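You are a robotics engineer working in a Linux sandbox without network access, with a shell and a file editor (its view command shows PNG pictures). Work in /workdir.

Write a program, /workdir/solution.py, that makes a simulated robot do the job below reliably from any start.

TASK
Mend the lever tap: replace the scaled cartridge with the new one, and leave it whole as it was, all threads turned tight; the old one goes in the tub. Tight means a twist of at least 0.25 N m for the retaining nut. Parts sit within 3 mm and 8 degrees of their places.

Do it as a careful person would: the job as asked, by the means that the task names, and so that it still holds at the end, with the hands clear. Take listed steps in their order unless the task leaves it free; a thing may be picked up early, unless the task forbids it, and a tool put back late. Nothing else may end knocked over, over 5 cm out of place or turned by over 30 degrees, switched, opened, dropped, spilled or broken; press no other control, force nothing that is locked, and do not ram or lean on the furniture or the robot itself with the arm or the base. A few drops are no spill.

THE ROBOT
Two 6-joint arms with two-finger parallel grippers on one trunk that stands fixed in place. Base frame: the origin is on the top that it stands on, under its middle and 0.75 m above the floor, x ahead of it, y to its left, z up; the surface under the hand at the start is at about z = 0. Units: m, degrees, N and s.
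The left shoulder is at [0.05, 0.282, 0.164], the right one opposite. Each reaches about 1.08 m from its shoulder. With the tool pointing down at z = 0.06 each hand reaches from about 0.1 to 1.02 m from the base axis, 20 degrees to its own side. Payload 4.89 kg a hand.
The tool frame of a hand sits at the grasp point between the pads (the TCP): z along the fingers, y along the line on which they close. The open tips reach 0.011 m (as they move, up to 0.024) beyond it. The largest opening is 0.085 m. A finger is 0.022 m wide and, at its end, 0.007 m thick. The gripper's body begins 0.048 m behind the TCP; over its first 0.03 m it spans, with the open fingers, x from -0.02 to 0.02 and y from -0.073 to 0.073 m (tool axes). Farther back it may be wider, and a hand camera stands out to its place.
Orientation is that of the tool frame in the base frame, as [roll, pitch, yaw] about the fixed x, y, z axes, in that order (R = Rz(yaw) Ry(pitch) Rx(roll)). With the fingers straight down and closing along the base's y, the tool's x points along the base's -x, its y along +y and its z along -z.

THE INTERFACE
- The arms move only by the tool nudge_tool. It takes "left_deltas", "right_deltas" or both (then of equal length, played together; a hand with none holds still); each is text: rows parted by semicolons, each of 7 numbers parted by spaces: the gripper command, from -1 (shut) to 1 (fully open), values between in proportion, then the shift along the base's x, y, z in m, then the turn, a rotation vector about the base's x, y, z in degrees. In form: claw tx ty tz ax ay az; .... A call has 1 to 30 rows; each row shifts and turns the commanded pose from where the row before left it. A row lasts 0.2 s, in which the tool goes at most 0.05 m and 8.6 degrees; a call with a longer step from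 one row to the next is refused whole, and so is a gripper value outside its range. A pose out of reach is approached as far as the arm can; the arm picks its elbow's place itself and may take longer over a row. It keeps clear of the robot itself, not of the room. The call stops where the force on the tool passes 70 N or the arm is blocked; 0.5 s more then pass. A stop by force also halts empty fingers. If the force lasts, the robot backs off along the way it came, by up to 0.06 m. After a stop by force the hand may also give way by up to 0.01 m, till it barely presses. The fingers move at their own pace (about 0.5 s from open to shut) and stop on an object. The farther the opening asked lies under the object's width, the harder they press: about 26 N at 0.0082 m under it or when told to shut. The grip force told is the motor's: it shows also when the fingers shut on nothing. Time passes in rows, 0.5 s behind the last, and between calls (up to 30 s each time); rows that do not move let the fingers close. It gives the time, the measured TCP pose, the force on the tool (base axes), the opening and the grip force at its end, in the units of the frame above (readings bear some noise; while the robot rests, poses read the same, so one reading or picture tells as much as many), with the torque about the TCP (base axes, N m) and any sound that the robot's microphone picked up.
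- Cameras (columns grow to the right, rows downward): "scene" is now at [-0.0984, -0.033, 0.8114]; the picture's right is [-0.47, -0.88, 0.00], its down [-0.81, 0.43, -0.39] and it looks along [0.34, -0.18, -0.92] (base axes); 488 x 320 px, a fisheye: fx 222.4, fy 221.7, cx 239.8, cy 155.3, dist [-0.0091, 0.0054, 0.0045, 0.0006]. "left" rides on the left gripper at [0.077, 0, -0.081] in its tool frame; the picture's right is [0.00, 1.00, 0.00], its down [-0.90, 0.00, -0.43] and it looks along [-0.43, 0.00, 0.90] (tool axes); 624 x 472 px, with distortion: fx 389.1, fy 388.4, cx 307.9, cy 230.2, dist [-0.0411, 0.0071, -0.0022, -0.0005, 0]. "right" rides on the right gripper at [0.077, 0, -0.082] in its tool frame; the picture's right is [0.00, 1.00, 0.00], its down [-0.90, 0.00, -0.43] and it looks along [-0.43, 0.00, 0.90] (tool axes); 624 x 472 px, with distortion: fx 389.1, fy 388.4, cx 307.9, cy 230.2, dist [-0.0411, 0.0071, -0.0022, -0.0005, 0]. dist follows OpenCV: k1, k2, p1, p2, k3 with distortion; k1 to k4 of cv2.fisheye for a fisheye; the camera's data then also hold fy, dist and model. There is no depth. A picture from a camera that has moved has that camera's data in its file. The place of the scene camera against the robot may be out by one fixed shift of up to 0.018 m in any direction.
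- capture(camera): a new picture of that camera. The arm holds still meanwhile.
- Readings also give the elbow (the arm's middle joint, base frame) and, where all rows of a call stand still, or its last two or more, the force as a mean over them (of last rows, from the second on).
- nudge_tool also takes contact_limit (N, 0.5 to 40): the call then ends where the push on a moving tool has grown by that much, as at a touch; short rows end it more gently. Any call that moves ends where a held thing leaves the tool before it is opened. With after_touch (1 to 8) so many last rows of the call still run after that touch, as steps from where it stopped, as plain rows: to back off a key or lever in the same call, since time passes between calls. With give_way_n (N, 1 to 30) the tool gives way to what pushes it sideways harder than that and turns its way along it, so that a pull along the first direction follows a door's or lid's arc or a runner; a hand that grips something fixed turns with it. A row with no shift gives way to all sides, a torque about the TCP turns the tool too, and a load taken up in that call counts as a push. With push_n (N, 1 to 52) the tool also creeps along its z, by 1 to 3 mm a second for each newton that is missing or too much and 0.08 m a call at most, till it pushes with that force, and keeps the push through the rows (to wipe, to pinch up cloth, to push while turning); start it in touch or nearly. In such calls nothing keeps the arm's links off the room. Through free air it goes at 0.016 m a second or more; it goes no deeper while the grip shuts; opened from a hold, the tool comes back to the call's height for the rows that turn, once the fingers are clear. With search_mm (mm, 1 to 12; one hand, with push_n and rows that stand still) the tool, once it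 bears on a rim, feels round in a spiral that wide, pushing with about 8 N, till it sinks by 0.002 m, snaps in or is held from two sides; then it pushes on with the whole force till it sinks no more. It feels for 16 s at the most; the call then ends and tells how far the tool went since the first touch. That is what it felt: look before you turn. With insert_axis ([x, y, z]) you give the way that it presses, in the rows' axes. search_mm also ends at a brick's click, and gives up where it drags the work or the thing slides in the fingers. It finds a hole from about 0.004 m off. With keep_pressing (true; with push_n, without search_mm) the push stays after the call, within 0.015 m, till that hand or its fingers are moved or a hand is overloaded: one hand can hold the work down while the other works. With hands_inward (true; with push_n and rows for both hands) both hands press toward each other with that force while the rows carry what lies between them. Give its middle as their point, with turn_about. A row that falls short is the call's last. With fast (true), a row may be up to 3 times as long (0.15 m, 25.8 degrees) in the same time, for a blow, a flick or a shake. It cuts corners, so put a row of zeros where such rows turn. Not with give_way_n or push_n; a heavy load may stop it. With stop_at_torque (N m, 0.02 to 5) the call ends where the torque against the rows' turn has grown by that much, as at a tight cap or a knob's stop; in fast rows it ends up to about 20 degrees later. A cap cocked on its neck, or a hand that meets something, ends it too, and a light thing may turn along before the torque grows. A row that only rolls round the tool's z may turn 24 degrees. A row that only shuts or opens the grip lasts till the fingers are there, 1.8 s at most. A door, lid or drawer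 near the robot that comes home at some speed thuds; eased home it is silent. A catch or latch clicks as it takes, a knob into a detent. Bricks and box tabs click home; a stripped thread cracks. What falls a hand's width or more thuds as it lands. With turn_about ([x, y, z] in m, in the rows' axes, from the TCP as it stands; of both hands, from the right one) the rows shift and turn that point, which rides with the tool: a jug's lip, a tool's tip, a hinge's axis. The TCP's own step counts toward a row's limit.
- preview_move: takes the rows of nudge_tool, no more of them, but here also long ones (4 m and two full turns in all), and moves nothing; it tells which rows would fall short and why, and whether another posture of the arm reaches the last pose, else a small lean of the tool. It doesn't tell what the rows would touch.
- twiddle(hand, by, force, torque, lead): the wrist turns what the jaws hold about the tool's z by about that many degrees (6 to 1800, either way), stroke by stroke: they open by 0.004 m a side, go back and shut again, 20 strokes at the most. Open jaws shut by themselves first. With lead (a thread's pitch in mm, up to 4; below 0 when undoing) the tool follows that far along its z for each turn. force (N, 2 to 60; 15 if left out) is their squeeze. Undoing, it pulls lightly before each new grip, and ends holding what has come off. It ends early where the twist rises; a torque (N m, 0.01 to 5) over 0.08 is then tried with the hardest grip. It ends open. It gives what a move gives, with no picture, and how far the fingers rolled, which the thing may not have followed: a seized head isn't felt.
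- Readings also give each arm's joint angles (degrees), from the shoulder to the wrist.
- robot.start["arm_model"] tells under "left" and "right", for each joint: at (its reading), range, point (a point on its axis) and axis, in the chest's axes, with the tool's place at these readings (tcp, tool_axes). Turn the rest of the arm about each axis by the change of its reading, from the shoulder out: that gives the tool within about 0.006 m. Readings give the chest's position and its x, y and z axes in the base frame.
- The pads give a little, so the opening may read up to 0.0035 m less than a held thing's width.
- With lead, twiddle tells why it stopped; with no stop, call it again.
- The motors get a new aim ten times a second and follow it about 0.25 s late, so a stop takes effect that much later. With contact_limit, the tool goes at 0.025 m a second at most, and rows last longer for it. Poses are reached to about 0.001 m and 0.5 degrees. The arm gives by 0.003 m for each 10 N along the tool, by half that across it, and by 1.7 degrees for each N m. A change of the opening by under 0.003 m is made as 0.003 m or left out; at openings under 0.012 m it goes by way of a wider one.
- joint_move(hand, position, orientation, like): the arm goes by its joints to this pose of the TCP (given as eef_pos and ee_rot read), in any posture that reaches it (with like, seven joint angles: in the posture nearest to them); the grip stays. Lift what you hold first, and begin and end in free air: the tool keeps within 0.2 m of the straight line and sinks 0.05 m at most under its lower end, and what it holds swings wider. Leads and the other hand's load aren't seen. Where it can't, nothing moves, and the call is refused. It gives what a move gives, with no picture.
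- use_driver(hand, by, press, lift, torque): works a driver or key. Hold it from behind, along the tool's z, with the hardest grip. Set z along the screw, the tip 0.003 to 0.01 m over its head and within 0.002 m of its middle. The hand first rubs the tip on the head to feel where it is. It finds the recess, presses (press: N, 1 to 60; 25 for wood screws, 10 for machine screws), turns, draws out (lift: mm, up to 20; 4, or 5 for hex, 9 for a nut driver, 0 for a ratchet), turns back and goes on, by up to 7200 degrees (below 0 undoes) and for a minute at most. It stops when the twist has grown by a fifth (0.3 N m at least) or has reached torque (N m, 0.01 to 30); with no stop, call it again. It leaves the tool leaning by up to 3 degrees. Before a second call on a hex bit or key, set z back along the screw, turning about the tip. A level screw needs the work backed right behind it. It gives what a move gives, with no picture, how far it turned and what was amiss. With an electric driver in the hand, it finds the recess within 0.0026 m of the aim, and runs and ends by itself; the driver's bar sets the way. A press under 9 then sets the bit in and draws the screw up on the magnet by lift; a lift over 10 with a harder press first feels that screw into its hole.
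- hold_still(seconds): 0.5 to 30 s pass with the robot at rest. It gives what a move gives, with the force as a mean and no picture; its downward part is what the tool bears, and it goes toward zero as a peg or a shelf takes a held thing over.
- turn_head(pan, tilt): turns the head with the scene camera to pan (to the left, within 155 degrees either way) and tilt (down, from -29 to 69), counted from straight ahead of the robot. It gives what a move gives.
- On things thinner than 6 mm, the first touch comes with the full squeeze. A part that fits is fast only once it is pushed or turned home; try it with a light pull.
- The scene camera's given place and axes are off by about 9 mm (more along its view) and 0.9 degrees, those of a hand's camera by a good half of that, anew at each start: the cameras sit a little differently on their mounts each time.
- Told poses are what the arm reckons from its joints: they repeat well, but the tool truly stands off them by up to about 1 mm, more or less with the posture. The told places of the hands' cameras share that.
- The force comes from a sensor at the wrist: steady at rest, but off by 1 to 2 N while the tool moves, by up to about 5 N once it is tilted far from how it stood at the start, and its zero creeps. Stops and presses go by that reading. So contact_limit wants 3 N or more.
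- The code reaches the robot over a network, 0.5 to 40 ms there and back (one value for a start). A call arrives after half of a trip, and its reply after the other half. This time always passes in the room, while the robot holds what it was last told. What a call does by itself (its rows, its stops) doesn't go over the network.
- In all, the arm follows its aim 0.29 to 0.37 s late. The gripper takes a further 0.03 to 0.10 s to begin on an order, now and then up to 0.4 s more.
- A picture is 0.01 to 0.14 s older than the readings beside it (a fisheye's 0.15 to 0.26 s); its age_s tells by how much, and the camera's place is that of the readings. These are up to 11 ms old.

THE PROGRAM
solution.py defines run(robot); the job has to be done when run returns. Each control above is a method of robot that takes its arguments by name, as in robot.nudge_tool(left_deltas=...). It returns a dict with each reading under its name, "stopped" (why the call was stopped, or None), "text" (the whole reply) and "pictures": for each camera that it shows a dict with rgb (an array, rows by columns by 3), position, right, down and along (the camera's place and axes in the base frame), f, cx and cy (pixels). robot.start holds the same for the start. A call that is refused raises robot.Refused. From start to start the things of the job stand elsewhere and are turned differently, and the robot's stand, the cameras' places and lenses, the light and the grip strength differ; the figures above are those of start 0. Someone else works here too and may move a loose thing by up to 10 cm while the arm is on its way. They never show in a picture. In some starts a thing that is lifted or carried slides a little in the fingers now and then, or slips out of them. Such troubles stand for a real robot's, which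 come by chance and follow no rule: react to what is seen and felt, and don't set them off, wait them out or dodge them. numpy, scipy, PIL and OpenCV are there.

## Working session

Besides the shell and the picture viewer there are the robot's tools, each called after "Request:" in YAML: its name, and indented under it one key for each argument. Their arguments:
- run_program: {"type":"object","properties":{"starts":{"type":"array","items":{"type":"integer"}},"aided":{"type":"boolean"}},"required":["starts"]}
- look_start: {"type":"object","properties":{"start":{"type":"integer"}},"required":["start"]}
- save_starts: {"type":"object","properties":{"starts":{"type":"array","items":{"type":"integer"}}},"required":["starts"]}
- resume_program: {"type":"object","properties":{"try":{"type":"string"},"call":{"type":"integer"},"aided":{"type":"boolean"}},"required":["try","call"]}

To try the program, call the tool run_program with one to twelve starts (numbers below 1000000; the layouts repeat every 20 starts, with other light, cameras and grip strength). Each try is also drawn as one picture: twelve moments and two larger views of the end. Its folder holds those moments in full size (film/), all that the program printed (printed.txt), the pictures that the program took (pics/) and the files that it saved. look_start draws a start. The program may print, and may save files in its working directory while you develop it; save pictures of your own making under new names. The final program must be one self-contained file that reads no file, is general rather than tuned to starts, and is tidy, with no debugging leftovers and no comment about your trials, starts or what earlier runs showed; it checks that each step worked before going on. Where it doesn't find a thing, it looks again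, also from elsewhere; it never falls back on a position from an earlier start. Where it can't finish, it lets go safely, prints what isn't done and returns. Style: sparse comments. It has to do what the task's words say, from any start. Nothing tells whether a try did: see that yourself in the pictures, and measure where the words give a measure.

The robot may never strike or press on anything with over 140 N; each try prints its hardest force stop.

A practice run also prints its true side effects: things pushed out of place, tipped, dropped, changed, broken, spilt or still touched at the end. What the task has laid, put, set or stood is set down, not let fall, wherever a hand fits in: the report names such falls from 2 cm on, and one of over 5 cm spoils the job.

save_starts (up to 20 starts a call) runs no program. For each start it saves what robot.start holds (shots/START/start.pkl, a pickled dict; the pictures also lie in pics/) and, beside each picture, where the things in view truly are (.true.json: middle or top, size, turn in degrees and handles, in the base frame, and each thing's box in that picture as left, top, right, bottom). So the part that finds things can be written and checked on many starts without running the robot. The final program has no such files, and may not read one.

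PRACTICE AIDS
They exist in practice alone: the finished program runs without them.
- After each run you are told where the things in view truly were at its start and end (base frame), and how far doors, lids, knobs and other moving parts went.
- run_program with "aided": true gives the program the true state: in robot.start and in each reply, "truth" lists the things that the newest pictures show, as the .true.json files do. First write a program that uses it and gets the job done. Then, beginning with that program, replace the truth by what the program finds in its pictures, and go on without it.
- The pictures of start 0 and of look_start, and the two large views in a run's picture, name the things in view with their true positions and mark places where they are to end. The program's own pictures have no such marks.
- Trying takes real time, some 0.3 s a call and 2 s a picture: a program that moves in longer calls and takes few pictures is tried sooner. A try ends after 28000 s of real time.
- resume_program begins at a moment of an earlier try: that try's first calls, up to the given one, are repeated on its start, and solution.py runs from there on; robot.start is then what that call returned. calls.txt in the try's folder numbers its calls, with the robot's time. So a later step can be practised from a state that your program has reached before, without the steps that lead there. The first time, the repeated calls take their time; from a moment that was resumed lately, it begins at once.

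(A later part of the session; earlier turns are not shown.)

View /workdir/v/a.png

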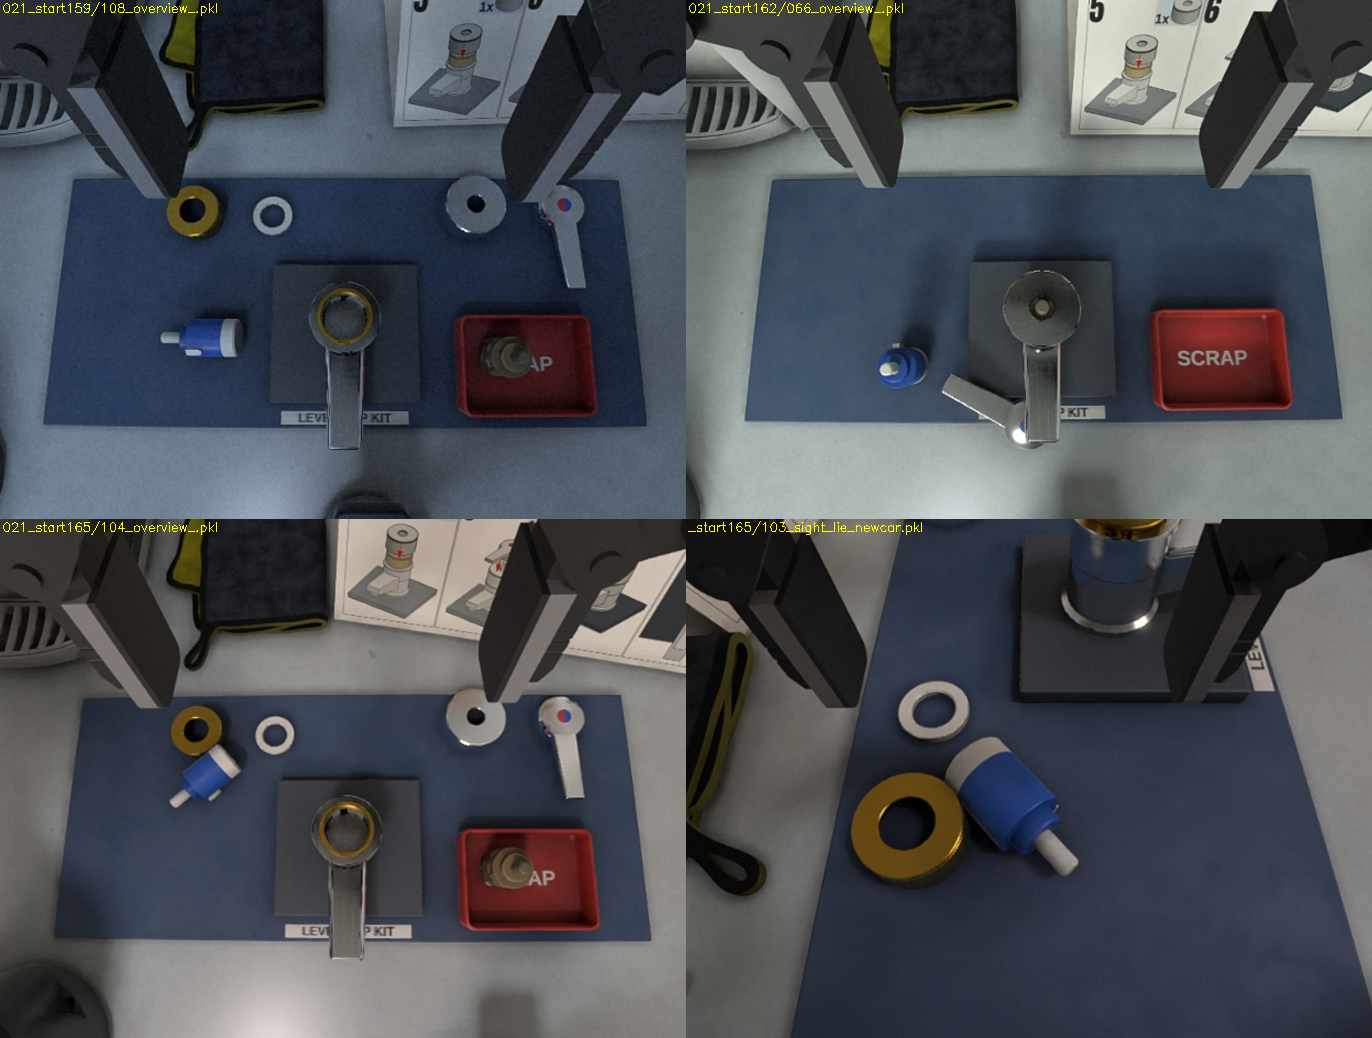

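```bash
cd /workdir && wc -l dev/core.py && sed -n 1,420p dev/core.py
```

```text
1264 dev/core.py
"""Mends the lever tap with the right hand: strips it, swaps the cartridge and builds it up again."""
import math
from collections import namedtuple
from contextlib import suppress
from dataclasses import dataclass
from functools import cache, cached_property
from itertools import product

import cv2
import numpy as np
from scipy.optimize import least_squares
from scipy.spatial.transform import Rotation

# Lengths are in m, but the drawings of the parts are in mm. Angles are in degrees.
# At heading 0 a spout, handle or lug points at the robot; at yaw 0 the hand's camera is on that side.
# A positive lean or tilt takes the top of the hand or of a part towards the camera's side.
MAT_TOP, PLATE_TOP, TUB_FLOOR, TUB_RIM = 0.005, 0.015, 0.009, 0.035
DOT_HEIGHT, DOT_RADIUS = 0.023, 0.007
THREAD_START, THREAD_TURN, PITCH = 0.0875, 1425, 0.0015
CAMERA_IN_TOOL = np.array([0.077, 0.0, -0.082])
SHOULDER_HEIGHT, UPPER_ARM, FOREARM = 0.164, 0.425, 0.392
WRIST_ASIDE, WRIST_BACK, WRIST_UP, WRIST_RADIUS = 0.134, 0.1, 0.242, 0.05
ELBOW_ROOM, CEILING = 0.575, 0.42
LEANS = (-50, 35)
HOVER = 0.045
TRIES = 6
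UP = np.array([0.0, 0.0, 1.0])


@dataclass(frozen=True)
class Part:
    name: str
    seat: float  # height of its foot on the tap
    hold: float  # height of the TCP over its foot
    width: float  # between the fingers
    radius: float
    height: float
    section: tuple  # radius and height of the corners of half its cross-section
    rims: tuple  # those that show when it stands: radius, height and half the arc that faces the camera
    skin: tuple  # radius and height of a face, least and most yellowness of it
    clear: float  # fit of the rims that counts as seen
    rest: tuple  # where it is laid aside, from the tap

    @property
    def opening(self):
        return max(self.width + 0.018, 0.04)

    @property
    def waists(self):
        """Width and height of the places where it can be gripped when it does not stand."""
        return ((0.035, 0.024), (self.width, 0.062)) if self in (OLD, NEW) else ((self.width, self.height / 2),)


CARTRIDGE = ((0, 0), (17.5, 0), (17.5, 44.5), (12, 44.5), (12, 51.3), (5, 51.3), (5, 71.2), (0, 71.2))
CARTRIDGE_RIMS = ((5, 71.2, 180), (5, 52.3, 70), (12, 51.3, 130), (17.4, 44.5, 130), (17.75, 2.5, 70))
LEVER = Part("lever", seat=0.109, hold=0.0255, width=0.046, radius=0.024, height=0.023,
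             section=((5, 0), (23, 0), (23, 18), (7, 23), (0, 23), (0, 16), (5, 16)),
             rims=((7, 23, 180), (23, 18, 180)),
             skin=(15, 22, -1, 1), clear=0.45, rest=(0.115, -0.215))
SHROUD = Part("shroud", seat=0.079, hold=0.023, width=0.057, radius=0.029, height=0.031,
              section=((27, 0), (28.6, 0), (28.6, 30.8), (9, 30.8), (9, 28.8), (27, 28.8)),
              rims=((9, 30.3, 180), (28.6, 30.8, 180)),
              skin=(19, 30, -0.35, 0.35), clear=0.53, rest=(0.112, -0.125))
NUT = Part("retaining nut", seat=0.082, hold=0.0235, width=0.050, radius=0.026, height=0.024,
           section=((22.3, 0), (25.5, 0), (25.5, 23.4), (12.8, 23.4), (12.8, 19.5), (22.3, 19.5)),
           rims=((12.8, 23.3, 180), (25.3, 23.4, 180), (25.7, 1, 70)),
           skin=(19, 23.3, 0.25, 0.8), clear=0.48, rest=(0.105, 0.15))
RING = Part("thrust ring", seat=0.097, hold=0.0236, width=0.039, radius=0.020, height=0.005,
            section=((12.7, 0), (20.2, 0), (20.2, 5), (12.7, 5)),
            rims=((12.7, 4.5, 180), (20.2, 5, 180)),
            skin=(16.5, 5, -0.1, 0.1), clear=0.55, rest=(0.105, 0.075))
OLD = Part("scaled cartridge", seat=0.053, hold=0.0775, width=0.010, radius=0.022, height=0.072,
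           section=CARTRIDGE, rims=CARTRIDGE_RIMS,
           skin=(14.7, 44.5, 0.06, 0.32), clear=0.38, rest=(0.06, -0.1))
NEW = Part("new cartridge", seat=0.053, hold=0.0775, width=0.010, radius=0.022, height=0.072,
           section=CARTRIDGE, rims=CARTRIDGE_RIMS + ((17, 11, 70),),
           skin=(14.7, 44.5, -0.8, -0.2), clear=0.4, rest=(0.0, 0.14))
LUG_TOP = [[(18.5, y, 43.3), (21, y, 43.3)] for y in (-3.3, 3.3)] + [[(21, -2.5, 43.3), (21, 2.5, 43.3)]]
LUG_FACE = [[(21, y, 32), (21, y, 43)] for y in (-3.3, 3.3)] + [[(21, -2.5, 30.5), (21, 2.5, 30.5)]]
HANDLE = [[(28, y, 18), (82, y, 28)] for y in (-11.5, 11.5)] + [[(84, -9, 28), (84, 9, 28)]]

# A rounded box in its owner's frame: its middle, half sizes, corner radius and top.
Shape = namedtuple("Shape", "x y half_x half_y radius top")
MAT = Shape(0, 0, 0.125, 0.29, 0, MAT_TOP)
LEAFLET = tuple(Shape(front + 0.2, 0, 0.2, 0.6, 0, top) for front, top in ((0.135, 0.06), (0.175, 0.13), (0.225, 0.28)))
DISPENSER = Shape(0.35, 0.41, 0.2, 0.2, 0, 1)
PLATE = Shape(-0.01, 0, 0.065, 0.07, 0, PLATE_TOP)
TAP = (Shape(0, 0, 0, 0, 0.029, 0.08), Shape(0, 0, 0, 0, 0.022, 0.092), Shape(-0.055, 0, 0.049, 0.016, 0, 0.082))
TUB = Shape(0, 0, 0.045, 0.06, 0, TUB_RIM)
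TUB_WALLS = tuple(wall for side in (1, -1) for wall in (Shape(side * 0.043, 0, 0, 0.058, 0.002, TUB_RIM),
                                                        Shape(0, side * 0.058, 0.043, 0, 0.002, TUB_RIM)))
MAST = Shape(0, 0, 0, 0, 0.04, 1)
OTHER_SHOULDER = Shape(0.07, 0, 0.07, 0, 0.085, 0.3)

# A part in any pose: its middle, the way its top points and, of the lever, the way its handle points.
Lie = namedtuple("Lie", "middle axis handle")


class Trouble(Exception):
    """A step did not work and may be tried again."""


class NoRoom(Trouble):
    """The arm cannot go there."""


def wrap(angle):
    return (angle + 180) % 360 - 180


def level(angle):
    angle = np.radians(angle)
    return np.stack([np.cos(angle), np.sin(angle), np.zeros_like(angle)], -1)


def bearing(vector):
    return np.degrees(np.arctan2(vector[..., 1], vector[..., 0]))


def turned(vector, angle):
    """Vectors turned about the vertical."""
    vector, angle = np.asarray(vector, float), np.asarray(angle, float)
    flat = vector[..., :1] * level(angle) + vector[..., 1:2] * level(angle + 90)
    return flat[..., :2] if vector.shape[-1] == 2 else flat + vector * UP


def leaned(vector, lean):
    """Vectors of the hand at yaw 0, leaned over."""
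    vector, lean = np.asarray(vector, float), -np.asarray(lean, float)
    return turned(vector[..., [2, 0, 1]], lean)[..., [1, 2, 0]]


def unit(vector):
    return vector / (np.linalg.norm(vector, axis=-1, keepdims=True) + 1e-12)


def lattice(reach, step):
    ticks = [np.arange(-round(r / s), round(r / s) + 1) * s for r, s in np.broadcast(reach, step)]
    return np.stack(np.meshgrid(*ticks, indexing="ij"), -1).reshape(-1, len(ticks))


def soft_best(candidates, scores, sharpness=60):
    weights = np.exp(sharpness * (scores - scores.max()))
    return weights @ candidates / weights.sum()


def distance_to(shape, pose, points):
    """Level distance of points from a shape whose owner stands at pose (x, y, heading)."""
    local = turned(points[..., :2] - pose[:2], -pose[2]) - (shape.x, shape.y)
    beyond = np.abs(local) - (shape.half_x, shape.half_y)
    return np.linalg.norm(np.maximum(beyond, 0), axis=-1) + np.minimum(beyond.max(-1), 0) - shape.radius


def upper_hull(heights):
    """Indices of the corners of a taut line laid over evenly spaced heights."""
    corners = [0]
    while corners[-1] < len(heights) - 1:
        ahead = heights[corners[-1] + 1:] - heights[corners[-1]]
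        steps = np.arange(1, len(ahead) + 1)
        corners.append(corners[-1] + 1 + int(np.argmax(ahead / steps + 1e-9 * steps)))
    return corners


def fingertip(opening):
    """How far the fingers reach beyond the TCP."""
    return np.interp(opening, (0.01, 0.039, 0.057, 0.085), (0.024, 0.0227, 0.0197, 0.011))


def tool_axes(yaw, lean):
    return Rotation.from_euler("ZY", [yaw, 180 - lean], degrees=True)


class View:
    """One picture with the place of its camera."""

    def __init__(self, picture, tcp=None, tool=None, mount=None):
        self.rgb = np.asarray(picture["rgb"], np.float32)
        self.focal = np.array([picture["f"], picture.get("fy", picture["f"])])
        self.centre = np.array([picture["cx"], picture["cy"]])
        self.dist = np.asarray(picture.get("dist", np.zeros(5)), float)
        self.fisheye = picture.get("model") == "fisheye"
        self.told_axes = np.column_stack([picture["right"], picture["down"], picture["along"]])
        self.origin, self.axes = np.array(picture["position"]), self.told_axes
        self.tcp, self.tool = tcp, tool
        if mount is not None:
            self.mounted(mount)

    def mounted(self, mount):
        self.origin = self.tcp + self.tool.apply(CAMERA_IN_TOOL + mount[:3])
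        self.axes = self.told_axes @ Rotation.from_rotvec(mount[3:]).as_matrix()
        return self

    def bend(self, xy):
        k = self.dist
        x, y = xy[..., :1], xy[..., 1:]
        if self.fisheye:
            r = np.hypot(x, y) + 1e-9
            t = np.arctan(r)
            return xy * t * np.polyval([*k[3::-1], 1], t * t) / r
        r2 = np.minimum(x * x + y * y, 2.0)
        skew = [2 * k[2] * x * y + k[3] * (r2 + 2 * x * x), k[2] * (r2 + 2 * y * y) + 2 * k[3] * x * y]
        return xy * (1 + k[0] * r2 + k[1] * r2 * r2) + np.concatenate(skew, -1)

    def project(self, points):
        seen = (points - self.origin) @ self.axes
        return self.centre + self.focal * self.bend(seen[..., :2] / np.maximum(seen[..., 2:], 0.02))

    def on_plane(self, pixels, z):
        seen = (np.asarray(pixels, float) - self.centre) / self.focal
        xy = seen.copy()
        for _ in range(15):
            xy += seen - self.bend(xy)
        ray = np.concatenate([xy, np.ones_like(xy[..., :1])], -1) @ self.axes.T
        return self.origin + ray * (z - self.origin[2]) / np.minimum(ray[..., 2:], -0.05)

    def pixel_size(self, point):
        return np.linalg.norm(point - self.origin) / self.focal[0]

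    def pick(self, image, pixels, outside=0.0):
        flat = pixels.reshape(-1, 2).astype(np.float32)
        rows = np.resize(flat, (len(flat) // 1000 + 1, 1000, 2))
        values = cv2.remap(image, rows, None, cv2.INTER_LINEAR, borderValue=outside)
        return values.reshape(-1, *image.shape[2:])[:len(flat)].reshape(pixels.shape[:-1] + image.shape[2:])

    def sample(self, image, points):
        return self.pick(image, self.project(points), math.nan)

    @cached_property
    def tints(self):
        """How red, how blue and how yellow each pixel is."""
        soft = cv2.GaussianBlur(self.rgb, (0, 0), 0.6)
        r, g, b = np.moveaxis(soft, -1, 0)
        top = soft.max(-1) + 12
        return (r - np.maximum(g, b)) / top, (b - np.maximum(r, g)) / top, (g - b) / top

    @cached_property
    def tensor(self):
        soft = cv2.GaussianBlur(self.rgb, (0, 0), 0.8)
        gx, gy = cv2.Sobel(soft, cv2.CV_32F, 1, 0) / 8, cv2.Sobel(soft, cv2.CV_32F, 0, 1) / 8
        return np.stack([(gx * gx).sum(-1), (gx * gy).sum(-1), (gy * gy).sum(-1)], -1)

    def trace(self, points, tangents):
        pixels = self.project(points)
        return pixels, unit(self.project(points + 1e-4 * tangents) - pixels)

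    def edges(self, points, tangents):
        pixels, ways = self.trace(points, tangents)
        return edge_strength(self.pick(self.tensor, pixels), ways)

    def edge_maps(self, slack):
        """For twelve directions, the clearest edge within so many pixels of each pixel."""
        disc = cv2.getStructuringElement(cv2.MORPH_ELLIPSE, (2 * slack + 1, 2 * slack + 1))
        return np.array([cv2.dilate(np.float32(edge_strength(self.tensor, way)), disc)
                         for way in level(np.arange(12) * 15)])


def edge_strength(tensor, ways):
    """How clearly edges run these ways, from 0 to 1."""
    (xx, xy, yy), u, v = np.moveaxis(tensor, -1, 0), ways[..., 0], ways[..., 1]
    along = np.maximum(xx * u * u + 2 * xy * u * v + yy * v * v, 0)
    edge = np.maximum(np.sqrt(np.maximum(xx + yy - along, 0)) - 1.5 * np.sqrt(along) - 0.5, 0)
    return edge / (edge + 3)


def in_chunks(score, candidates):
    return np.concatenate([score(chunk) for chunk in np.array_split(candidates, len(candidates) // 3000 + 1)])


def rim_points(view, feet, radius, height, arc, count):
    angles = bearing(view.origin - feet)[:, None] + arc * (2 * np.arange(count) + 1 - count) / count
    return feet[:, None] + (level(angles) * radius + [0, 0, height]) / 1000, level(angles + 90)


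def rim_fit(views, part, feet, count):
    """How well the rims of a part that stands at each of these feet show in the pictures."""
    return np.concatenate([view.edges(*rim_points(view, feet, r, z, arc, max(6, round(count * arc / 180))))
                           for view in views for r, z, arc in part.rims], 1).mean(1)


def frame(axis, towards):
    """Rows of axes: z is given, and x points as near as may be towards something."""
    side = unit(np.cross(axis, towards))
    return np.array([np.cross(side, axis), side, axis])


def has_skin(view, part, foot, axis=UP):
    radius, height, least, most = part.skin
    face = (level(np.arange(0, 360, 15)) * radius + [0, 0, height]) / 1000
    yellow = view.sample(view.tints[2], foot + face @ frame(axis, view.origin - foot))
    return np.mean((yellow > least) & (yellow < most)) > 0.6


def match(views, part, guess, reach):
    """The foot of an upright part within reach (x, y, z) of the guess, and how well its rims fit there."""
    step = 2.5 * views[0].pixel_size(guess)
    feet = guess + lattice(reach, step)
    fits = in_chunks(lambda chunk: rim_fit(views, part, chunk, 16), feet)
    feet = (feet[np.argsort(fits)[-5:], None] + lattice(np.minimum(reach, step), step / 3)).reshape(-1, 3)
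    fits = rim_fit(views, part, feet, 36)
    return soft_best(feet, fits), fits.max()


@cache
def contour(part, slant):
    """Points and tangents of the edges, about a part's middle, that show from so far off its axis towards x."""
    points, tangents = [], []
    for (r, z), (next_r, next_z) in zip(part.section, np.roll(part.section, -1, 0)):
        for angle in np.linspace(0, 360, round(1.2 * r), endpoint=False):
            points.append(r * level(angle) + [0, 0, z])
            tangents.append(level(angle + 90))
        if next_r == r:
            for height in np.arange(z + 2.5, next_z, 5 / max(math.sin(math.radians(slant)), 0.1)):
                points += [(0, r, height), (0, -r, height)]
                tangents += [(0, 0, 1)] * 2
    points, tangents = np.array(points), np.array(tangents)
    solid = cv2.fillPoly(np.zeros((600, 600), np.uint8), [np.int32(np.add(part.section, (0, 70)) * 2.5)], 1)
    rays = points[:, None] + np.arange(2, 60, 0.7)[:, None] * leaned(UP, -slant)
    cells = np.int32(2.5 * np.stack([rays[..., 2] + 70, np.linalg.norm(rays[..., :2], axis=-1) + 0.3]))
    shows = solid[tuple(cells)].sum(1) < 2
    return points[shows] / 1000 - [0, 0, part.height / 2], tangents[shows]


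def place_contour(views, maps, part, middle, axis, shifts):
    """The fit of a part with this axis at the best of these shifts, and its middle there."""
    total, count = 0, 0
    for view, edge_map in zip(views, maps):
        sight = unit(view.origin - middle)
        points, tangents = contour(part, 3 * round(math.degrees(math.acos(sight @ axis)) / 3))
        axes = frame(axis, sight)
        pixels, ways = view.trace(middle + points @ axes, tangents @ axes)
        strides = (1, edge_map.shape[2])
        cells = np.round(bearing(ways) / 15) % 12 * edge_map[0].size + np.round(pixels) @ strides
        moves = np.round(view.project(middle + shifts) - view.project(middle)) @ strides
        total += edge_map.take(np.int32(cells)[:, None] + np.int32(moves), mode="clip").sum(0)
        count += len(points)
    return total.max() / (count + 40), middle + shifts[total.argmax()], axis


def fit_lie(views, part, place):
    """How a part lies about this place, in any pose, and how well it fits."""
    maps, found = [view.edge_maps(4) for view in views], []
    shifts = lattice((0.024, 0.024, 0.012), (0.003, 0.003, 0.004))
    for tilt in range(0, 91 if part is RING else 181, 10):
        for way in np.linspace(0, 360, 1 + round(32 * math.sin(math.radians(tilt))), endpoint=False):
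            axis = turned(leaned(UP, tilt), way)
            depth = max(r * np.linalg.norm(axis[:2]) - z * axis[2] for r, z in part.section) / 1000
            middle = place + [0, 0, depth + axis[2] * part.height / 2 + 0.012]
            found.append(place_contour(views, maps, part, middle, axis, shifts))
    for keep, slack, turn, step in ((30, 2, 0.07, 0.0012), (6, 1, 0.035, 0.0006), (2, 1, 0.02, 0.0004)):
        maps, shifts = [view.edge_maps(slack) for view in views], lattice((3 * step,) * 3, step)
        found = [max((place_contour(views, maps, part, middle, unit(axis + tweak @ frame(axis, (1, 2, 3))), shifts)
                      for tweak in lattice((turn, turn, 0), turn)), key=lambda trial: trial[0])
                 for _, middle, axis in sorted(found, key=lambda trial: -trial[0])[:keep]]
    fit, middle, axis = max(found, key=lambda trial: trial[0])
    return Lie(middle, axis, find_handle(views, middle, axis) if part is LEVER else np.zeros(3)), fit


def find_handle(views, middle, axis):
    ways, axes = np.arange(0, 360, 1.5), frame(axis, (1, 2, 3))
    points, tangents = (turned(each, ways[:, None]) @ axes for each in along_lines(np.divide(HANDLE, 1000), 10))
    fits = sum(view.edges(middle - axis * LEVER.height / 2 + points, tangents).mean(1) for view in views)
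    return level(ways[np.argmax(fits + np.roll(fits, 1) + np.roll(fits, -1))]) @ axes


def along_lines(lines, count):
    lines, along = np.asarray(lines, float), (np.arange(count) + 0.5)[:, None] / count
    points = lines[:, None, 0] * (1 - along) + lines[:, None, 1] * along
    return points.reshape(-1, 3), unit(np.repeat(lines[:, 1] - lines[:, 0], count, 0))


def line_fit(view, origins, headings, lines, count):
    """How well the straight edges of a thing show, for each of its origins and headings."""
    (points, tangents), headings = along_lines(lines, count), np.reshape(headings, (-1, 1))
    return view.edges(np.reshape(origins, (-1, 1, 3)) + turned(points, headings), turned(tangents, headings)).mean(1)


def fit_outline(views, shape, pose, reach):
    """The pose (x, y, heading) of a rectangle within reach of a guess, and how well its edges fit."""
    corners = [(shape.x + i * shape.half_x, j * shape.half_y, shape.top) for i, j in ((1, 1), (1, -1), (-1, -1), (-1, 1))]
    lines = list(zip(corners, corners[1:] + corners[:1]))

    def fit(poses):
        return np.mean([line_fit(view, poses * [1, 1, 0], poses[:, 2], lines, 16) for view in views], 0)

    step = np.array([0.002, 0.002, math.degrees(0.002 / shape.half_y)])
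    poses = pose + lattice(reach, step)
    poses = poses[in_chunks(fit, poses).argmax()] + lattice(np.minimum(reach, step), step / 5)
    fits = fit(poses)
    return soft_best(poses, fits, 150), fits.max()


def fit_dot(view, middle, heading):
    """Fits the lever's red and blue dot: its middle, the lever's heading and how well it fits."""
    cells = lattice((0.0105, 0.0105, 0), 0.00035)
    rgb = np.nan_to_num(view.sample(view.rgb, middle + cells))
    tint = rgb[:, 0] - rgb[:, 2]
    soft = 0.7 * view.pixel_size(middle)

    def fit(x):
        offsets = cells - [x[0], x[1], 0]
        inside = 0.5 + 0.5 * np.tanh((DOT_RADIUS - np.linalg.norm(offsets, axis=1)) / soft)
        left = 0.5 + 0.5 * np.tanh(offsets @ level(x[2] + 90) / soft)
        basis = np.column_stack([inside * left, inside * (1 - left), 1 - inside])
        levels = np.linalg.lstsq(basis, tint, rcond=None)[0]
        return basis @ levels - tint, levels

    x = least_squares(lambda x: fit(x)[0], [0, 0, heading], x_scale=[0.001, 0.001, 6], max_nfev=25).x
    miss, (red, blue, _) = fit(x)
    return middle + [x[0], x[1], 0], wrap(x[2]), (1 - miss.var() / (tint.var() + 1)) * (red > 15 and blue < -15)


def find_dot(view, z):
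    """The middle of the lever's dot at this height and the lever's heading, or None."""
    red, blue, _ = view.tints
    _, _, stats, spots = cv2.connectedComponentsWithStats((red > 0.25).astype(np.uint8))
    cells = lattice((0.011, 0.011, 0), 0.0005)
    best, least = None, 0.75
    for area, spot in zip(stats[1:, 4], spots[1:]):
        point = view.on_plane(spot, z)
        other_half = cells[view.sample(blue, point + cells) > 0.25]
```

```bash
cd /workdir && sed -n 420,860p dev/core.py
```

```text
        other_half = cells[view.sample(blue, point + cells) > 0.25]
        if 20e-6 < area * view.pixel_size(point) ** 2 < 250e-6 and len(other_half) >= 80:
            across = -np.median(other_half, axis=0)
            middle, heading, fit = fit_dot(view, point - across / 2, bearing(across) - 90)
            if fit > least:
                best, least = (middle, heading), fit
    return best


def lug_heading(view, foot):
    """The new cartridge's heading by its lug, and whether the lug was seen face on."""
    facing = bearing(view.origin - foot)
    for lines, reach, least in ((LUG_FACE, 35, 0.58), (LUG_TOP, 150, 0.35)):
        ways = facing + np.arange(-reach, reach + 0.1, 0.5)
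        pale = view.sample(view.tints[1], foot + level(ways) * 0.0195 + [0, 0, 0.0433]) < 0.25
        fits = line_fit(view, foot, ways, np.array(lines) / 1000, 5) * pale
        if fits.max() > least:
            near = np.abs(ways - ways[fits.argmax()]) < 10
            return wrap(soft_best(ways[near], fits[near]) - 180), lines is LUG_FACE
    return facing, False  # hidden behind the stem


def is_navy(rgb):
    r, g, b = np.moveaxis(rgb, -1, 0)
    return (b - r > 0.2 * (b + 12)) & (g < 115)


def find_mat(view):
    """The middle of the blue mat in the head's picture, or None."""
    cells = lattice((0.35, 0.6, 0), 0.01).reshape(71, 121, 3) + [0.42, 0, MAT_TOP]
    navy = is_navy(view.sample(view.rgb, cells)).astype(np.float32)
    cover = cv2.boxFilter(navy, -1, (59, 25), borderType=cv2.BORDER_CONSTANT)
    return soft_best(cells.reshape(-1, 3), cover.ravel())[:2] if cover.max() > 0.35 else None


def find_tub(view):
    """The pose of the red tub, or None."""
    outlines = cv2.findContours((view.tints[0] > 0.3).astype(np.uint8), cv2.RETR_EXTERNAL, cv2.CHAIN_APPROX_NONE)[0]
    if not outlines:
        return None
    rim = view.on_plane(max(outlines, key=cv2.contourArea)[:, 0], TUB_RIM)
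    middle, sides, angle = cv2.minAreaRect(rim[:, :2].astype(np.float32))
    heading = (angle + 90 * (sides[0] > sides[1]) + 90) % 180 - 90
    pose, fit = fit_outline([view], TUB, np.r_[middle, heading], (0.014, 0.014, 4))
    return pose if fit > 0.4 else None


def calibrate(views, pixels, guess):
    """The camera's true seat on the hand and the dot's place, from pictures of the dot all round."""
    def errors(x):
        misses = [view.mounted(x[:6]).project(x[6:]) - pixel for view, pixel in zip(views, pixels)]
        return np.r_[np.ravel(misses) / 0.4, x[:3] / 0.004, x[3:6] / 0.008, (x[8] - guess[2]) / 0.0007]

    best = least_squares(errors, np.r_[np.zeros(6), guess], x_scale=0.001, loss="soft_l1", f_scale=2).x
    return best[:6], best[6:], 0.4 * np.median(np.abs(errors(best)[:2 * len(views)]))


class Hand:
    """One arm; a pose is x, y, z, yaw and the lean of the fingers away from the camera's side."""

    def __init__(self, robot, side, reply):
        self.robot, self.side, self.reply = robot, side, reply
        model = robot.start["arm_model"][side]
        self.base, self.sense = np.array(model["point"][0][:2]), model["axis"][0][2]
        self.opening, self.held_width = 0.085, None
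        self.heard = ""

    def read(self, name):
        return np.array(self.reply[f"{self.side}_{name}"], float)

    @property
    def pos(self):
        return self.read("eef_pos")

    @property
    def tool(self):
        return Rotation.from_euler("xyz", self.read("ee_rot"), degrees=True)

    @property
    def yaw(self):
        joints = self.read("joint angles")
        rough = self.sense * (joints[0] - joints[6])
        return rough + wrap(bearing(self.tool.apply([0, 1, 0])) - 90 - rough)

    @property
    def pose(self):
        return np.r_[self.pos, self.yaw, math.degrees(math.asin(self.tool.apply([0, 0, 1]) @ level(self.yaw)))]

    def pan(self, xy):
        """The shoulder's pan with the tool over this place; the wrist rolls 160 degrees to either side of it."""
        out = np.asarray(xy)[..., :2] - self.base
        return bearing(out) - np.degrees(np.arcsin(np.minimum(WRIST_ASIDE / np.linalg.norm(out, axis=-1), 1)))

    def nearest_yaw(self, xy, yaw):
        pan = self.pan(xy)
        return pan + np.clip(wrap(yaw - pan), -160, 160)

    def wrist(self, poses):
        """The middles of the wrist's three joints, from the tool to the forearm, for each pose."""
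        up = turned(leaned(UP, poses[:, 4]), poses[:, 3])
        last = poses[:, :3] + WRIST_UP * up
        right = level(self.pan(last) - 90)
        middle = last + WRIST_BACK * unit(np.cross(right, up))
        return np.stack([last, middle, middle + WRIST_ASIDE * right], 1)

    def reaches(self, poses, least_y):
        """Whether the arm can take each of these poses with its elbow no farther to the right than this."""
        joints = self.wrist(poses)
        way, reach = level(self.pan(joints[:, 0])), joints[:, 2] - [*self.base, SHOULDER_HEIGHT]
        span = np.linalg.norm(reach, axis=1)
        bend = np.arccos(np.minimum((UPPER_ARM ** 2 + span ** 2 - FOREARM ** 2) / (2 * UPPER_ARM * span), 1))
        elbow = UPPER_ARM * np.cos(np.arctan2(reach[:, 2], (reach * way).sum(1)) + bend)
        return (self.base[1] + elbow * way[:, 1] > least_y) & (span > 0.175) & (span < 0.8)

    def play(self, steps, **guards):
        """Plays rows of shift and turn; tells whether one of the guards ended them."""
        claw = 2 * self.opening / 0.085 - 1
        for first in range(0, len(steps), 30):
            rows = "; ".join(" ".join(f"{v:.6f}" for v in (claw, *step)) for step in steps[first:first + 30])
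            self.reply = self.robot.nudge_tool(**{f"{self.side}_deltas": rows}, **guards)
            self.heard += "".join(line for line in self.reply["text"].splitlines() if "heard" in line)
            stopped = self.reply["stopped"]
            if stopped:
                if self.held_width if "left the tool" in stopped else not guards:
                    raise Trouble(stopped)
                return True
            if "out of reach" in self.reply["text"]:
                raise NoRoom("the arm does not reach there")
        return False

    def follow(self, poses, pace=0.035):
        here, axes, steps = self.pose, self.tool, []
        for goal in np.atleast_2d(poses):
            change = goal - here
            count = max(1, math.ceil(max(np.linalg.norm(change[:3]) / pace, np.linalg.norm(change[3:]) / 7.5)))
            for k in range(1, count + 1):
                before, axes = axes, tool_axes(*(here + change * k / count)[3:])
                steps.append([*change[:3] / count, *(axes * before.inv()).as_rotvec(degrees=True)])
            here = goal
        self.play(steps)
        if np.linalg.norm(self.pos - here[:3]) > 0.004 or abs(self.yaw - here[3]) > 4:
            raise Trouble("the hand fell short of its aim")

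    def rise(self, height, pace=0.02, **guards):
        count = max(1, math.ceil(abs(height) / pace))
        return self.play([[0, 0, height / count, 0, 0, 0]] * count, **guards)

    def feel_down(self, z, pace=0.002):
        """Lowers the tool till it touches or comes to this height; tells whether it touched."""
        return self.rise(z - self.pos[2], pace, contact_limit=4)

    def roll(self, angle, rise=0.0, pace=23, **guards):
        count = max(1, math.ceil(abs(angle) / pace))
        return self.play([[0, 0, rise / count, 0, 0, angle / count]] * count, **guards)

    def stay(self, count=1, **guards):
        return self.play([[0] * 6] * count, **guards)

    def spread(self, opening):
        if abs(opening - self.opening) > 0.0005:
            self.opening, self.held_width = opening, None
            self.stay()

    def holds(self):
        return self.held_width and abs(self.read("finger_gap") - self.held_width) < 0.0045

    def close_on(self, width):
        self.spread(min(self.opening, width + 0.005))
        self.spread(width - 0.009)
        self.held_width = width
        if not self.holds():
            raise Trouble("the fingers missed their hold")

    def twist(self):
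        """The torque against a clockwise turn, as a mean over three readings."""
        readings = [self.read("ft_torque")[2]]
        for _ in range(2):
            self.stay()
            readings.append(self.read("ft_torque")[2])
        return float(np.mean(readings))

    def outline(self, opening):
        """The hand as level discs: x, y and height from the TCP at yaw 0, and radius."""
        half = opening / 2
        tip = fingertip(opening)
        discs = [(0.007, half + 0.004, -tip, 0.005), (-0.007, half + 0.004, -tip, 0.005),
                 (0, half + 0.01, 0.005, 0.012), (0, half + 0.02, 0.025, 0.016), (0, 0.053, 0.048, 0.021),
                 (0, 0.018, 0.048, 0.022), (-0.08, 0.02, 0.063, 0.03)]
        neck = [(0, 0, z, 0.04) for z in (0.078, 0.12, 0.16)]
        return np.array([(x, side * y, z, r) for x, y, z, r in discs for side in (1, -1)] + neck)


class Job:
    def __init__(self, robot):
        self.robot = robot
        self.hand = Hand(robot, "right", robot.start)
        self.other = Hand(robot, "left", robot.start)
        self.mount = np.zeros(6)
        self.mat = self.tap = self.tub = None  # poses: x, y, heading
        self.feet, self.headings = {}, {}  # of the parts that are not in the hand
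        self.load = None  # the part in the hand
        self.load_drop = self.load_turn = 0.0  # its foot's depth under the TCP, and its heading less the yaw
        self.load_discs = None  # the room that it takes, even after a slide
        self.first_views = {}  # of the kit as it was found

    # The room as far as it is known

    def on_tap(self, part):
        return part in self.feet and self.feet[part][2] > 0.04

    def sits(self, part):
        askew = part is LEVER and abs(wrap(self.headings[part] - self.tap[2])) > 5
        return abs(self.feet[part][2] - part.seat) < 0.0028 and not askew

    def ground(self, xy):
        height = np.zeros(np.shape(xy)[:-1])
        for shape, pose, top in ((MAT, self.mat, MAT_TOP), (TUB, self.tub, TUB_FLOOR), (PLATE, self.tap, PLATE_TOP)):
            height = np.where(distance_to(shape, pose, xy) < 0, top, height)
        return height

    def part_shapes(self, but=None):
        for part, foot in self.feet.items():
            if part is but:
                continue
            pose = np.r_[foot[:2], self.headings.get(part, 0)]
            yield Shape(0, 0, 0, 0, 0.006 if part in (OLD, NEW) else part.radius, foot[2] + part.height), pose
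            if part in (OLD, NEW):
                yield Shape(0, 0, 0, 0, 0.018, foot[2] + 0.045), pose
            if part is LEVER:
                yield Shape(-0.05, 0, 0.034, 0.012, 0, foot[2] + 0.032), pose

    def obstacles(self, but):
        fixed = (((PLATE, *TAP), self.tap), ((MAT, *LEAFLET, DISPENSER), self.mat), (TUB_WALLS, self.tub),
                 ((TUB._replace(top=TUB_FLOOR),), self.tub), ((MAST,), np.zeros(3)),
                 ((OTHER_SHOULDER,), np.r_[self.other.base, 40]))
        return [(shape, pose) for shapes, pose in fixed for shape in shapes] + list(self.part_shapes(but))

    def lowest(self, poses, discs, room, but=None):
        """For each pose, the least height of the TCP at which these discs and the wrist clear everything."""
        offsets = turned(leaned(discs[:, :3], poses[:, 4:]), poses[:, 3:4])
        offsets[..., 2] -= discs[:, 3] * np.abs(np.sin(np.radians(poses[:, 4:])))
        offsets = np.hstack([offsets, self.hand.wrist(poses) - poses[:, None, :3] - [0, 0, WRIST_RADIUS]])
        radii = np.r_[discs[:, 3], [WRIST_RADIUS] * 3] + room
        points, tops = poses[:, None, :2] + offsets[..., :2], np.zeros(offsets.shape[:2])
        for shape, pose in self.obstacles(but):
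            tops = np.where(distance_to(shape, pose, points) < radii, np.maximum(tops, shape.top), tops)
        return (tops - offsets[..., 2]).max(1)

    def footprint(self, part, depth):
        discs = [(0, 0, -depth, part.radius)]
        if part is LEVER:
            discs += [(*turned((-out, 0), self.load_turn), 0.012 - depth, 0.016) for out in (0.035, 0.055, 0.072)]
        return np.array(discs)

    def clear_height(self, poses):
        discs = self.hand.outline(self.hand.opening)
        if self.load:
            discs = np.vstack([discs, self.load_discs])
        return self.lowest(np.atleast_2d(poses), discs, 0.008) + 0.008

    def in_reach(self, poses, rises=(0, 0.07)):
        return np.all([self.hand.reaches(poses + [0, 0, rise, 0, 0], self.mat[1] - ELBOW_ROOM) for rise in rises], 0)

    def travel(self, pos, yaw, lean=0.0):
        """Takes the hand there over whatever is in the way; it ends higher if it has to."""
        start, goal = self.hand.pose, np.r_[pos, yaw, lean]
        change = np.abs(goal - start)
        path = np.linspace(start, goal, 2 + int(max(np.linalg.norm(change[:2]) / 0.004, *change[3:] / 3)))
        needs = self.clear_height(path)
        needs[:min(np.argmax(needs < CEILING), 6)] = start[2]  # it may leave the margin of a tall thing
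        path[1:-1, 2] = 0
        path[:, 2] = np.maximum(path[:, 2], needs)
        if needs.max() > CEILING or not self.in_reach(path[-1:], (0,)):
            raise NoRoom("there is no room for the arm")
        if max(change[:3]) < 0.003 and change[4] < 1 and path[:, 2].max() < start[2] + 0.003:
            self.hand.roll(yaw - start[3])
        else:
            self.hand.follow(path[upper_hull(path[:, 2])][int(path[0, 2] < start[2] + 0.001):])

    def carry(self, xy, yaw):
        """Takes the load there; between the tap and the back of the mat it keeps over open ground."""
        ends = turned(np.array([self.hand.pos[:2], xy]) - self.tap[:2], -self.mat[2])
        near, far = sorted(ends, key=np.linalg.norm)
        if np.linalg.norm(near) < 0.02 and far[0] > 0.07 and abs(far[1]) > 0.09:
            self.travel([*self.tap[:2] + turned((far[0], 0.068 * np.sign(far[1])), self.mat[2]), 0], yaw)
        self.travel([*xy, 0], yaw)

    def grasp_yaw(self, part, foot):
        """The yaw nearest to the part's heading at which the fingers fit round it."""
        heading = self.headings.get(part, 0) if part in (LEVER, NEW) else self.tap[2]
        if foot[2] > 0.04:
            return self.hand.nearest_yaw(foot, heading)
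        turns = (0, 180) if part is LEVER else sorted(range(-170, 181, 10), key=abs)
        poses = np.array([[*foot, self.hand.nearest_yaw(foot, heading + turn), 0] for turn in turns])
        if part is LEVER:
            poses = poses[np.abs(wrap(2 * (poses[:, 3] - heading))) < 20]
        for room, opening in ((0.008, part.opening), (0.001, part.width + 0.008)):
            free = self.lowest(poses, self.hand.outline(opening), room, part) < foot[2] + part.hold + 0.001
            if free.any():
                return poses[free.argmax(), 3]
        return None

    def resting_place(self, part, lean=0.0, next_leans=()):
        """A spot on the mat near the part's own and a yaw, with room for the hand at this lean and, if may be, the next."""
        wanted = self.tap[:2] + turned(part.rest, self.mat[2])
        spots = wanted + lattice((0.25, 0.45), 0.01)
        spots = spots[distance_to(MAT, self.mat, spots) < -part.radius - 0.002]
        spots = spots[np.argsort(np.linalg.norm(spots - wanted, axis=1))]
        footprint = self.footprint(part, part.hold) + [0, 0, 0, 0.025 * (bool(next_leans) and part in (OLD, NEW))]
        z = MAT_TOP + (0.026 if next_leans else min(part.hold + 0.003, 0.045) if lean else part.hold + 0.003)
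        for leans, turn in product(({0, lean, *next_leans}, {0, lean}), sorted(range(-150, 181, 30), key=abs)):
            yaws = self.hand.nearest_yaw(spots, self.mat[2] + turn)
            poses = np.c_[spots, np.full(len(spots), z), yaws, np.zeros(len(spots))]
            poses = poses[self.lowest(poses, footprint, 0.01) < MAT_TOP + part.hold + 0.001]
            for each in leans:
                poses[:, 4] = each
                free = self.lowest(poses, self.hand.outline(part.opening), 0.01) < z
                poses = poses[free & self.in_reach(poses)]
            if len(poses):
                return poses[0, :2], poses[0, 3]
        raise NoRoom(f"there is no room for the {part.name}")

    def plan_turn(self, part, lie):
        """How to grip a part so as to turn it towards upright: pose, width, lean to set it down at, tilt then."""
        plans = []
        for rank, (width, height) in enumerate(part.waists):
            point = lie.middle + lie.axis * (height - part.height / 2)
            yaw, lean, bite = (lattice((150, 50, 0.007), (5, 5, 0.0035)) + [self.hand.pan(point), 0, 0.009]).T
            askew = np.abs(level(yaw + 90) @ np.transpose([lie.axis, lie.handle])).max(1)
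            yaw, lean, bite, askew = (each[(askew < 0.15) & (lean <= LEANS[1])] for each in (yaw, lean, bite, askew))
            tilt = np.degrees(np.arctan2(-level(yaw) @ lie.axis, lie.axis[2]))
            if part is LEVER:  # upside down, it is turned the way that swings its handle under it
                tilt -= 360 * np.sign(tilt) * ((np.abs(tilt) > 120) & (tilt * (level(yaw) @ lie.handle) < 0))
            least = tilt - lean + np.clip(lean - tilt, *LEANS)
            end_tilt = np.sign(least) * 90 * np.ceil((np.abs(least) - 20) / 90)
            end_lean = np.clip(end_tilt - tilt + lean, *LEANS)
            up = turned(leaned(UP, lean), yaw)
            poses = np.c_[point + up * (fingertip(width) - bite)[:, None], yaw, lean]
            discs = np.vstack([self.hand.outline(width + 0.009), self.hand.outline(width)])
            clash = np.maximum(self.lowest(poses, discs, 0.001) - poses[:, 2], 0)
            cramped = self.lowest(poses, discs, 0.006) > poses[:, 2] + 0.003
            costs = (np.abs(end_tilt) + np.abs(tilt - lean + end_lean - end_tilt) + 0.1 * np.abs(lean)
                     + 0.2 * np.abs(end_lean) + 100 * askew + 10000 * clash + 15 * cramped - 2500 * bite + 20 * rank)
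            fine = (clash < 0.004) & self.in_reach(poses)
            plans += zip(costs[fine], poses[fine], [width] * fine.sum(), end_lean[fine], end_tilt[fine])
        if not plans:
            raise Trouble(f"the fingers do not fit round the {part.name}")
        return min(plans, key=lambda plan: plan[0])[1:]

    # Looking

    def look(self):
        picture = self.robot.capture(camera="right")["pictures"]["right"]
        return View(picture, self.hand.pos, self.hand.tool, self.mount)

    def overview(self, aside=0.0):
        self.hand.spread(0.085)
        self.travel([self.mat[0], self.mat[1] + aside, 0.33], self.mat[2], -15)
        view = self.look()
        self.first_views.setdefault(aside, view)
        return view

    def place_tap(self, pose):
        self.tap = pose
        for part in filter(self.on_tap, self.feet):
            self.feet[part] = np.r_[pose[:2], self.feet[part][2]]

    def survey(self):
        """Finds the tap and the tub anew."""
        view = self.overview()
        pose, fit = fit_outline([view], PLATE, self.tap, (0.012, 0.012, 15))
        if fit < 0.38:
            pose, fit = fit_outline([view], PLATE, self.tap, (0.11, 0.11, 15))
        if fit >= 0.38:
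            moved = np.linalg.norm(pose[:2] - self.tap[:2]) > 0.003
            self.place_tap(pose if moved else np.r_[self.tap[:2], pose[2]])
        tub = find_tub(view)
        self.tub = self.tub if tub is None else tub
        return view

    def sight_on_tap(self, part, height):
        """Looks for a part on the tap from two sides, and corrects the tap's pose by what shows."""
        self.hand.spread(part.opening)
        hover, views = np.r_[self.tap[:2], height + part.hold + HOVER], []
        for turn in (80, 0):
            self.travel(hover, self.hand.nearest_yaw(hover, self.tap[2] + turn))
            views.append(self.look())
        foot, fit = match(views, part, np.r_[self.tap[:2], part.seat + 0.013], (0.006, 0.006, 0.016))
        if fit < part.clear or not has_skin(views[1], part, foot):
            return False
        if part is LEVER:
            dot = find_dot(views[1], foot[2] + DOT_HEIGHT)
            if dot is None:
                return False
            self.headings[part] = dot[1]
        self.feet[part] = foot
        shift = (foot[:2] - self.tap[:2]) * (foot[2] < part.seat + 0.004)
        pose = self.tap + np.r_[shift * (1 if np.linalg.norm(shift) > 0.0015 else 0.4), 0]
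        plate, fit = fit_outline(views, PLATE, pose, (0.002, 0.002, 24))
        self.place_tap(np.r_[pose[:2], plate[2]] if fit > 0.2 else pose)
        if part is NEW:
            self.headings[part] = lug_heading(views[1], foot)[0]
        return True

    def sight_aside(self, part, xy):
        """Looks for a part that stands about here, from where it can be taken."""
        self.hand.spread(part.opening)
        for _ in range(3):
            foot = np.r_[xy, self.ground(xy)]
            yaw = self.grasp_yaw(part, foot)
            self.travel(foot + [0, 0, part.hold + HOVER], self.mat[2] if yaw is None else yaw)
            view = self.look()
            foot, fit = match([view], part, foot, (0.016, 0.016, 0))
            if self.ground(foot) != self.ground(xy):
                foot, fit = match([view], part, np.r_[foot[:2], self.ground(foot)], (0.016, 0.016, 0))
            if fit < part.clear or not has_skin(view, part, foot):
                return False
            settled = np.linalg.norm(foot[:2] - xy) < 0.006
            if part is LEVER:
                dot = find_dot(view, foot[2] + DOT_HEIGHT)
                if dot is None:
                    return False
                self.headings[part] = dot[1]
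            if part is NEW:
                self.headings[part], face_on = lug_heading(view, foot)
                settled = settled and face_on
            self.feet[part], xy = foot, foot[:2]
            if settled:
                break
        return True

    def sight_lie(self, part, place):
        """Looks from three sides for a part in any pose about this place; gives how it lies, or None."""
        self.hand.spread(0.085)
        views = []
        for turn in (90, 0, -90):
            with suppress(NoRoom):
                self.travel(place + [0, 0, 0.125], self.hand.nearest_yaw(place, self.mat[2] + turn))
                views.append(self.look())
        if len(views) < 2:
            return None
```

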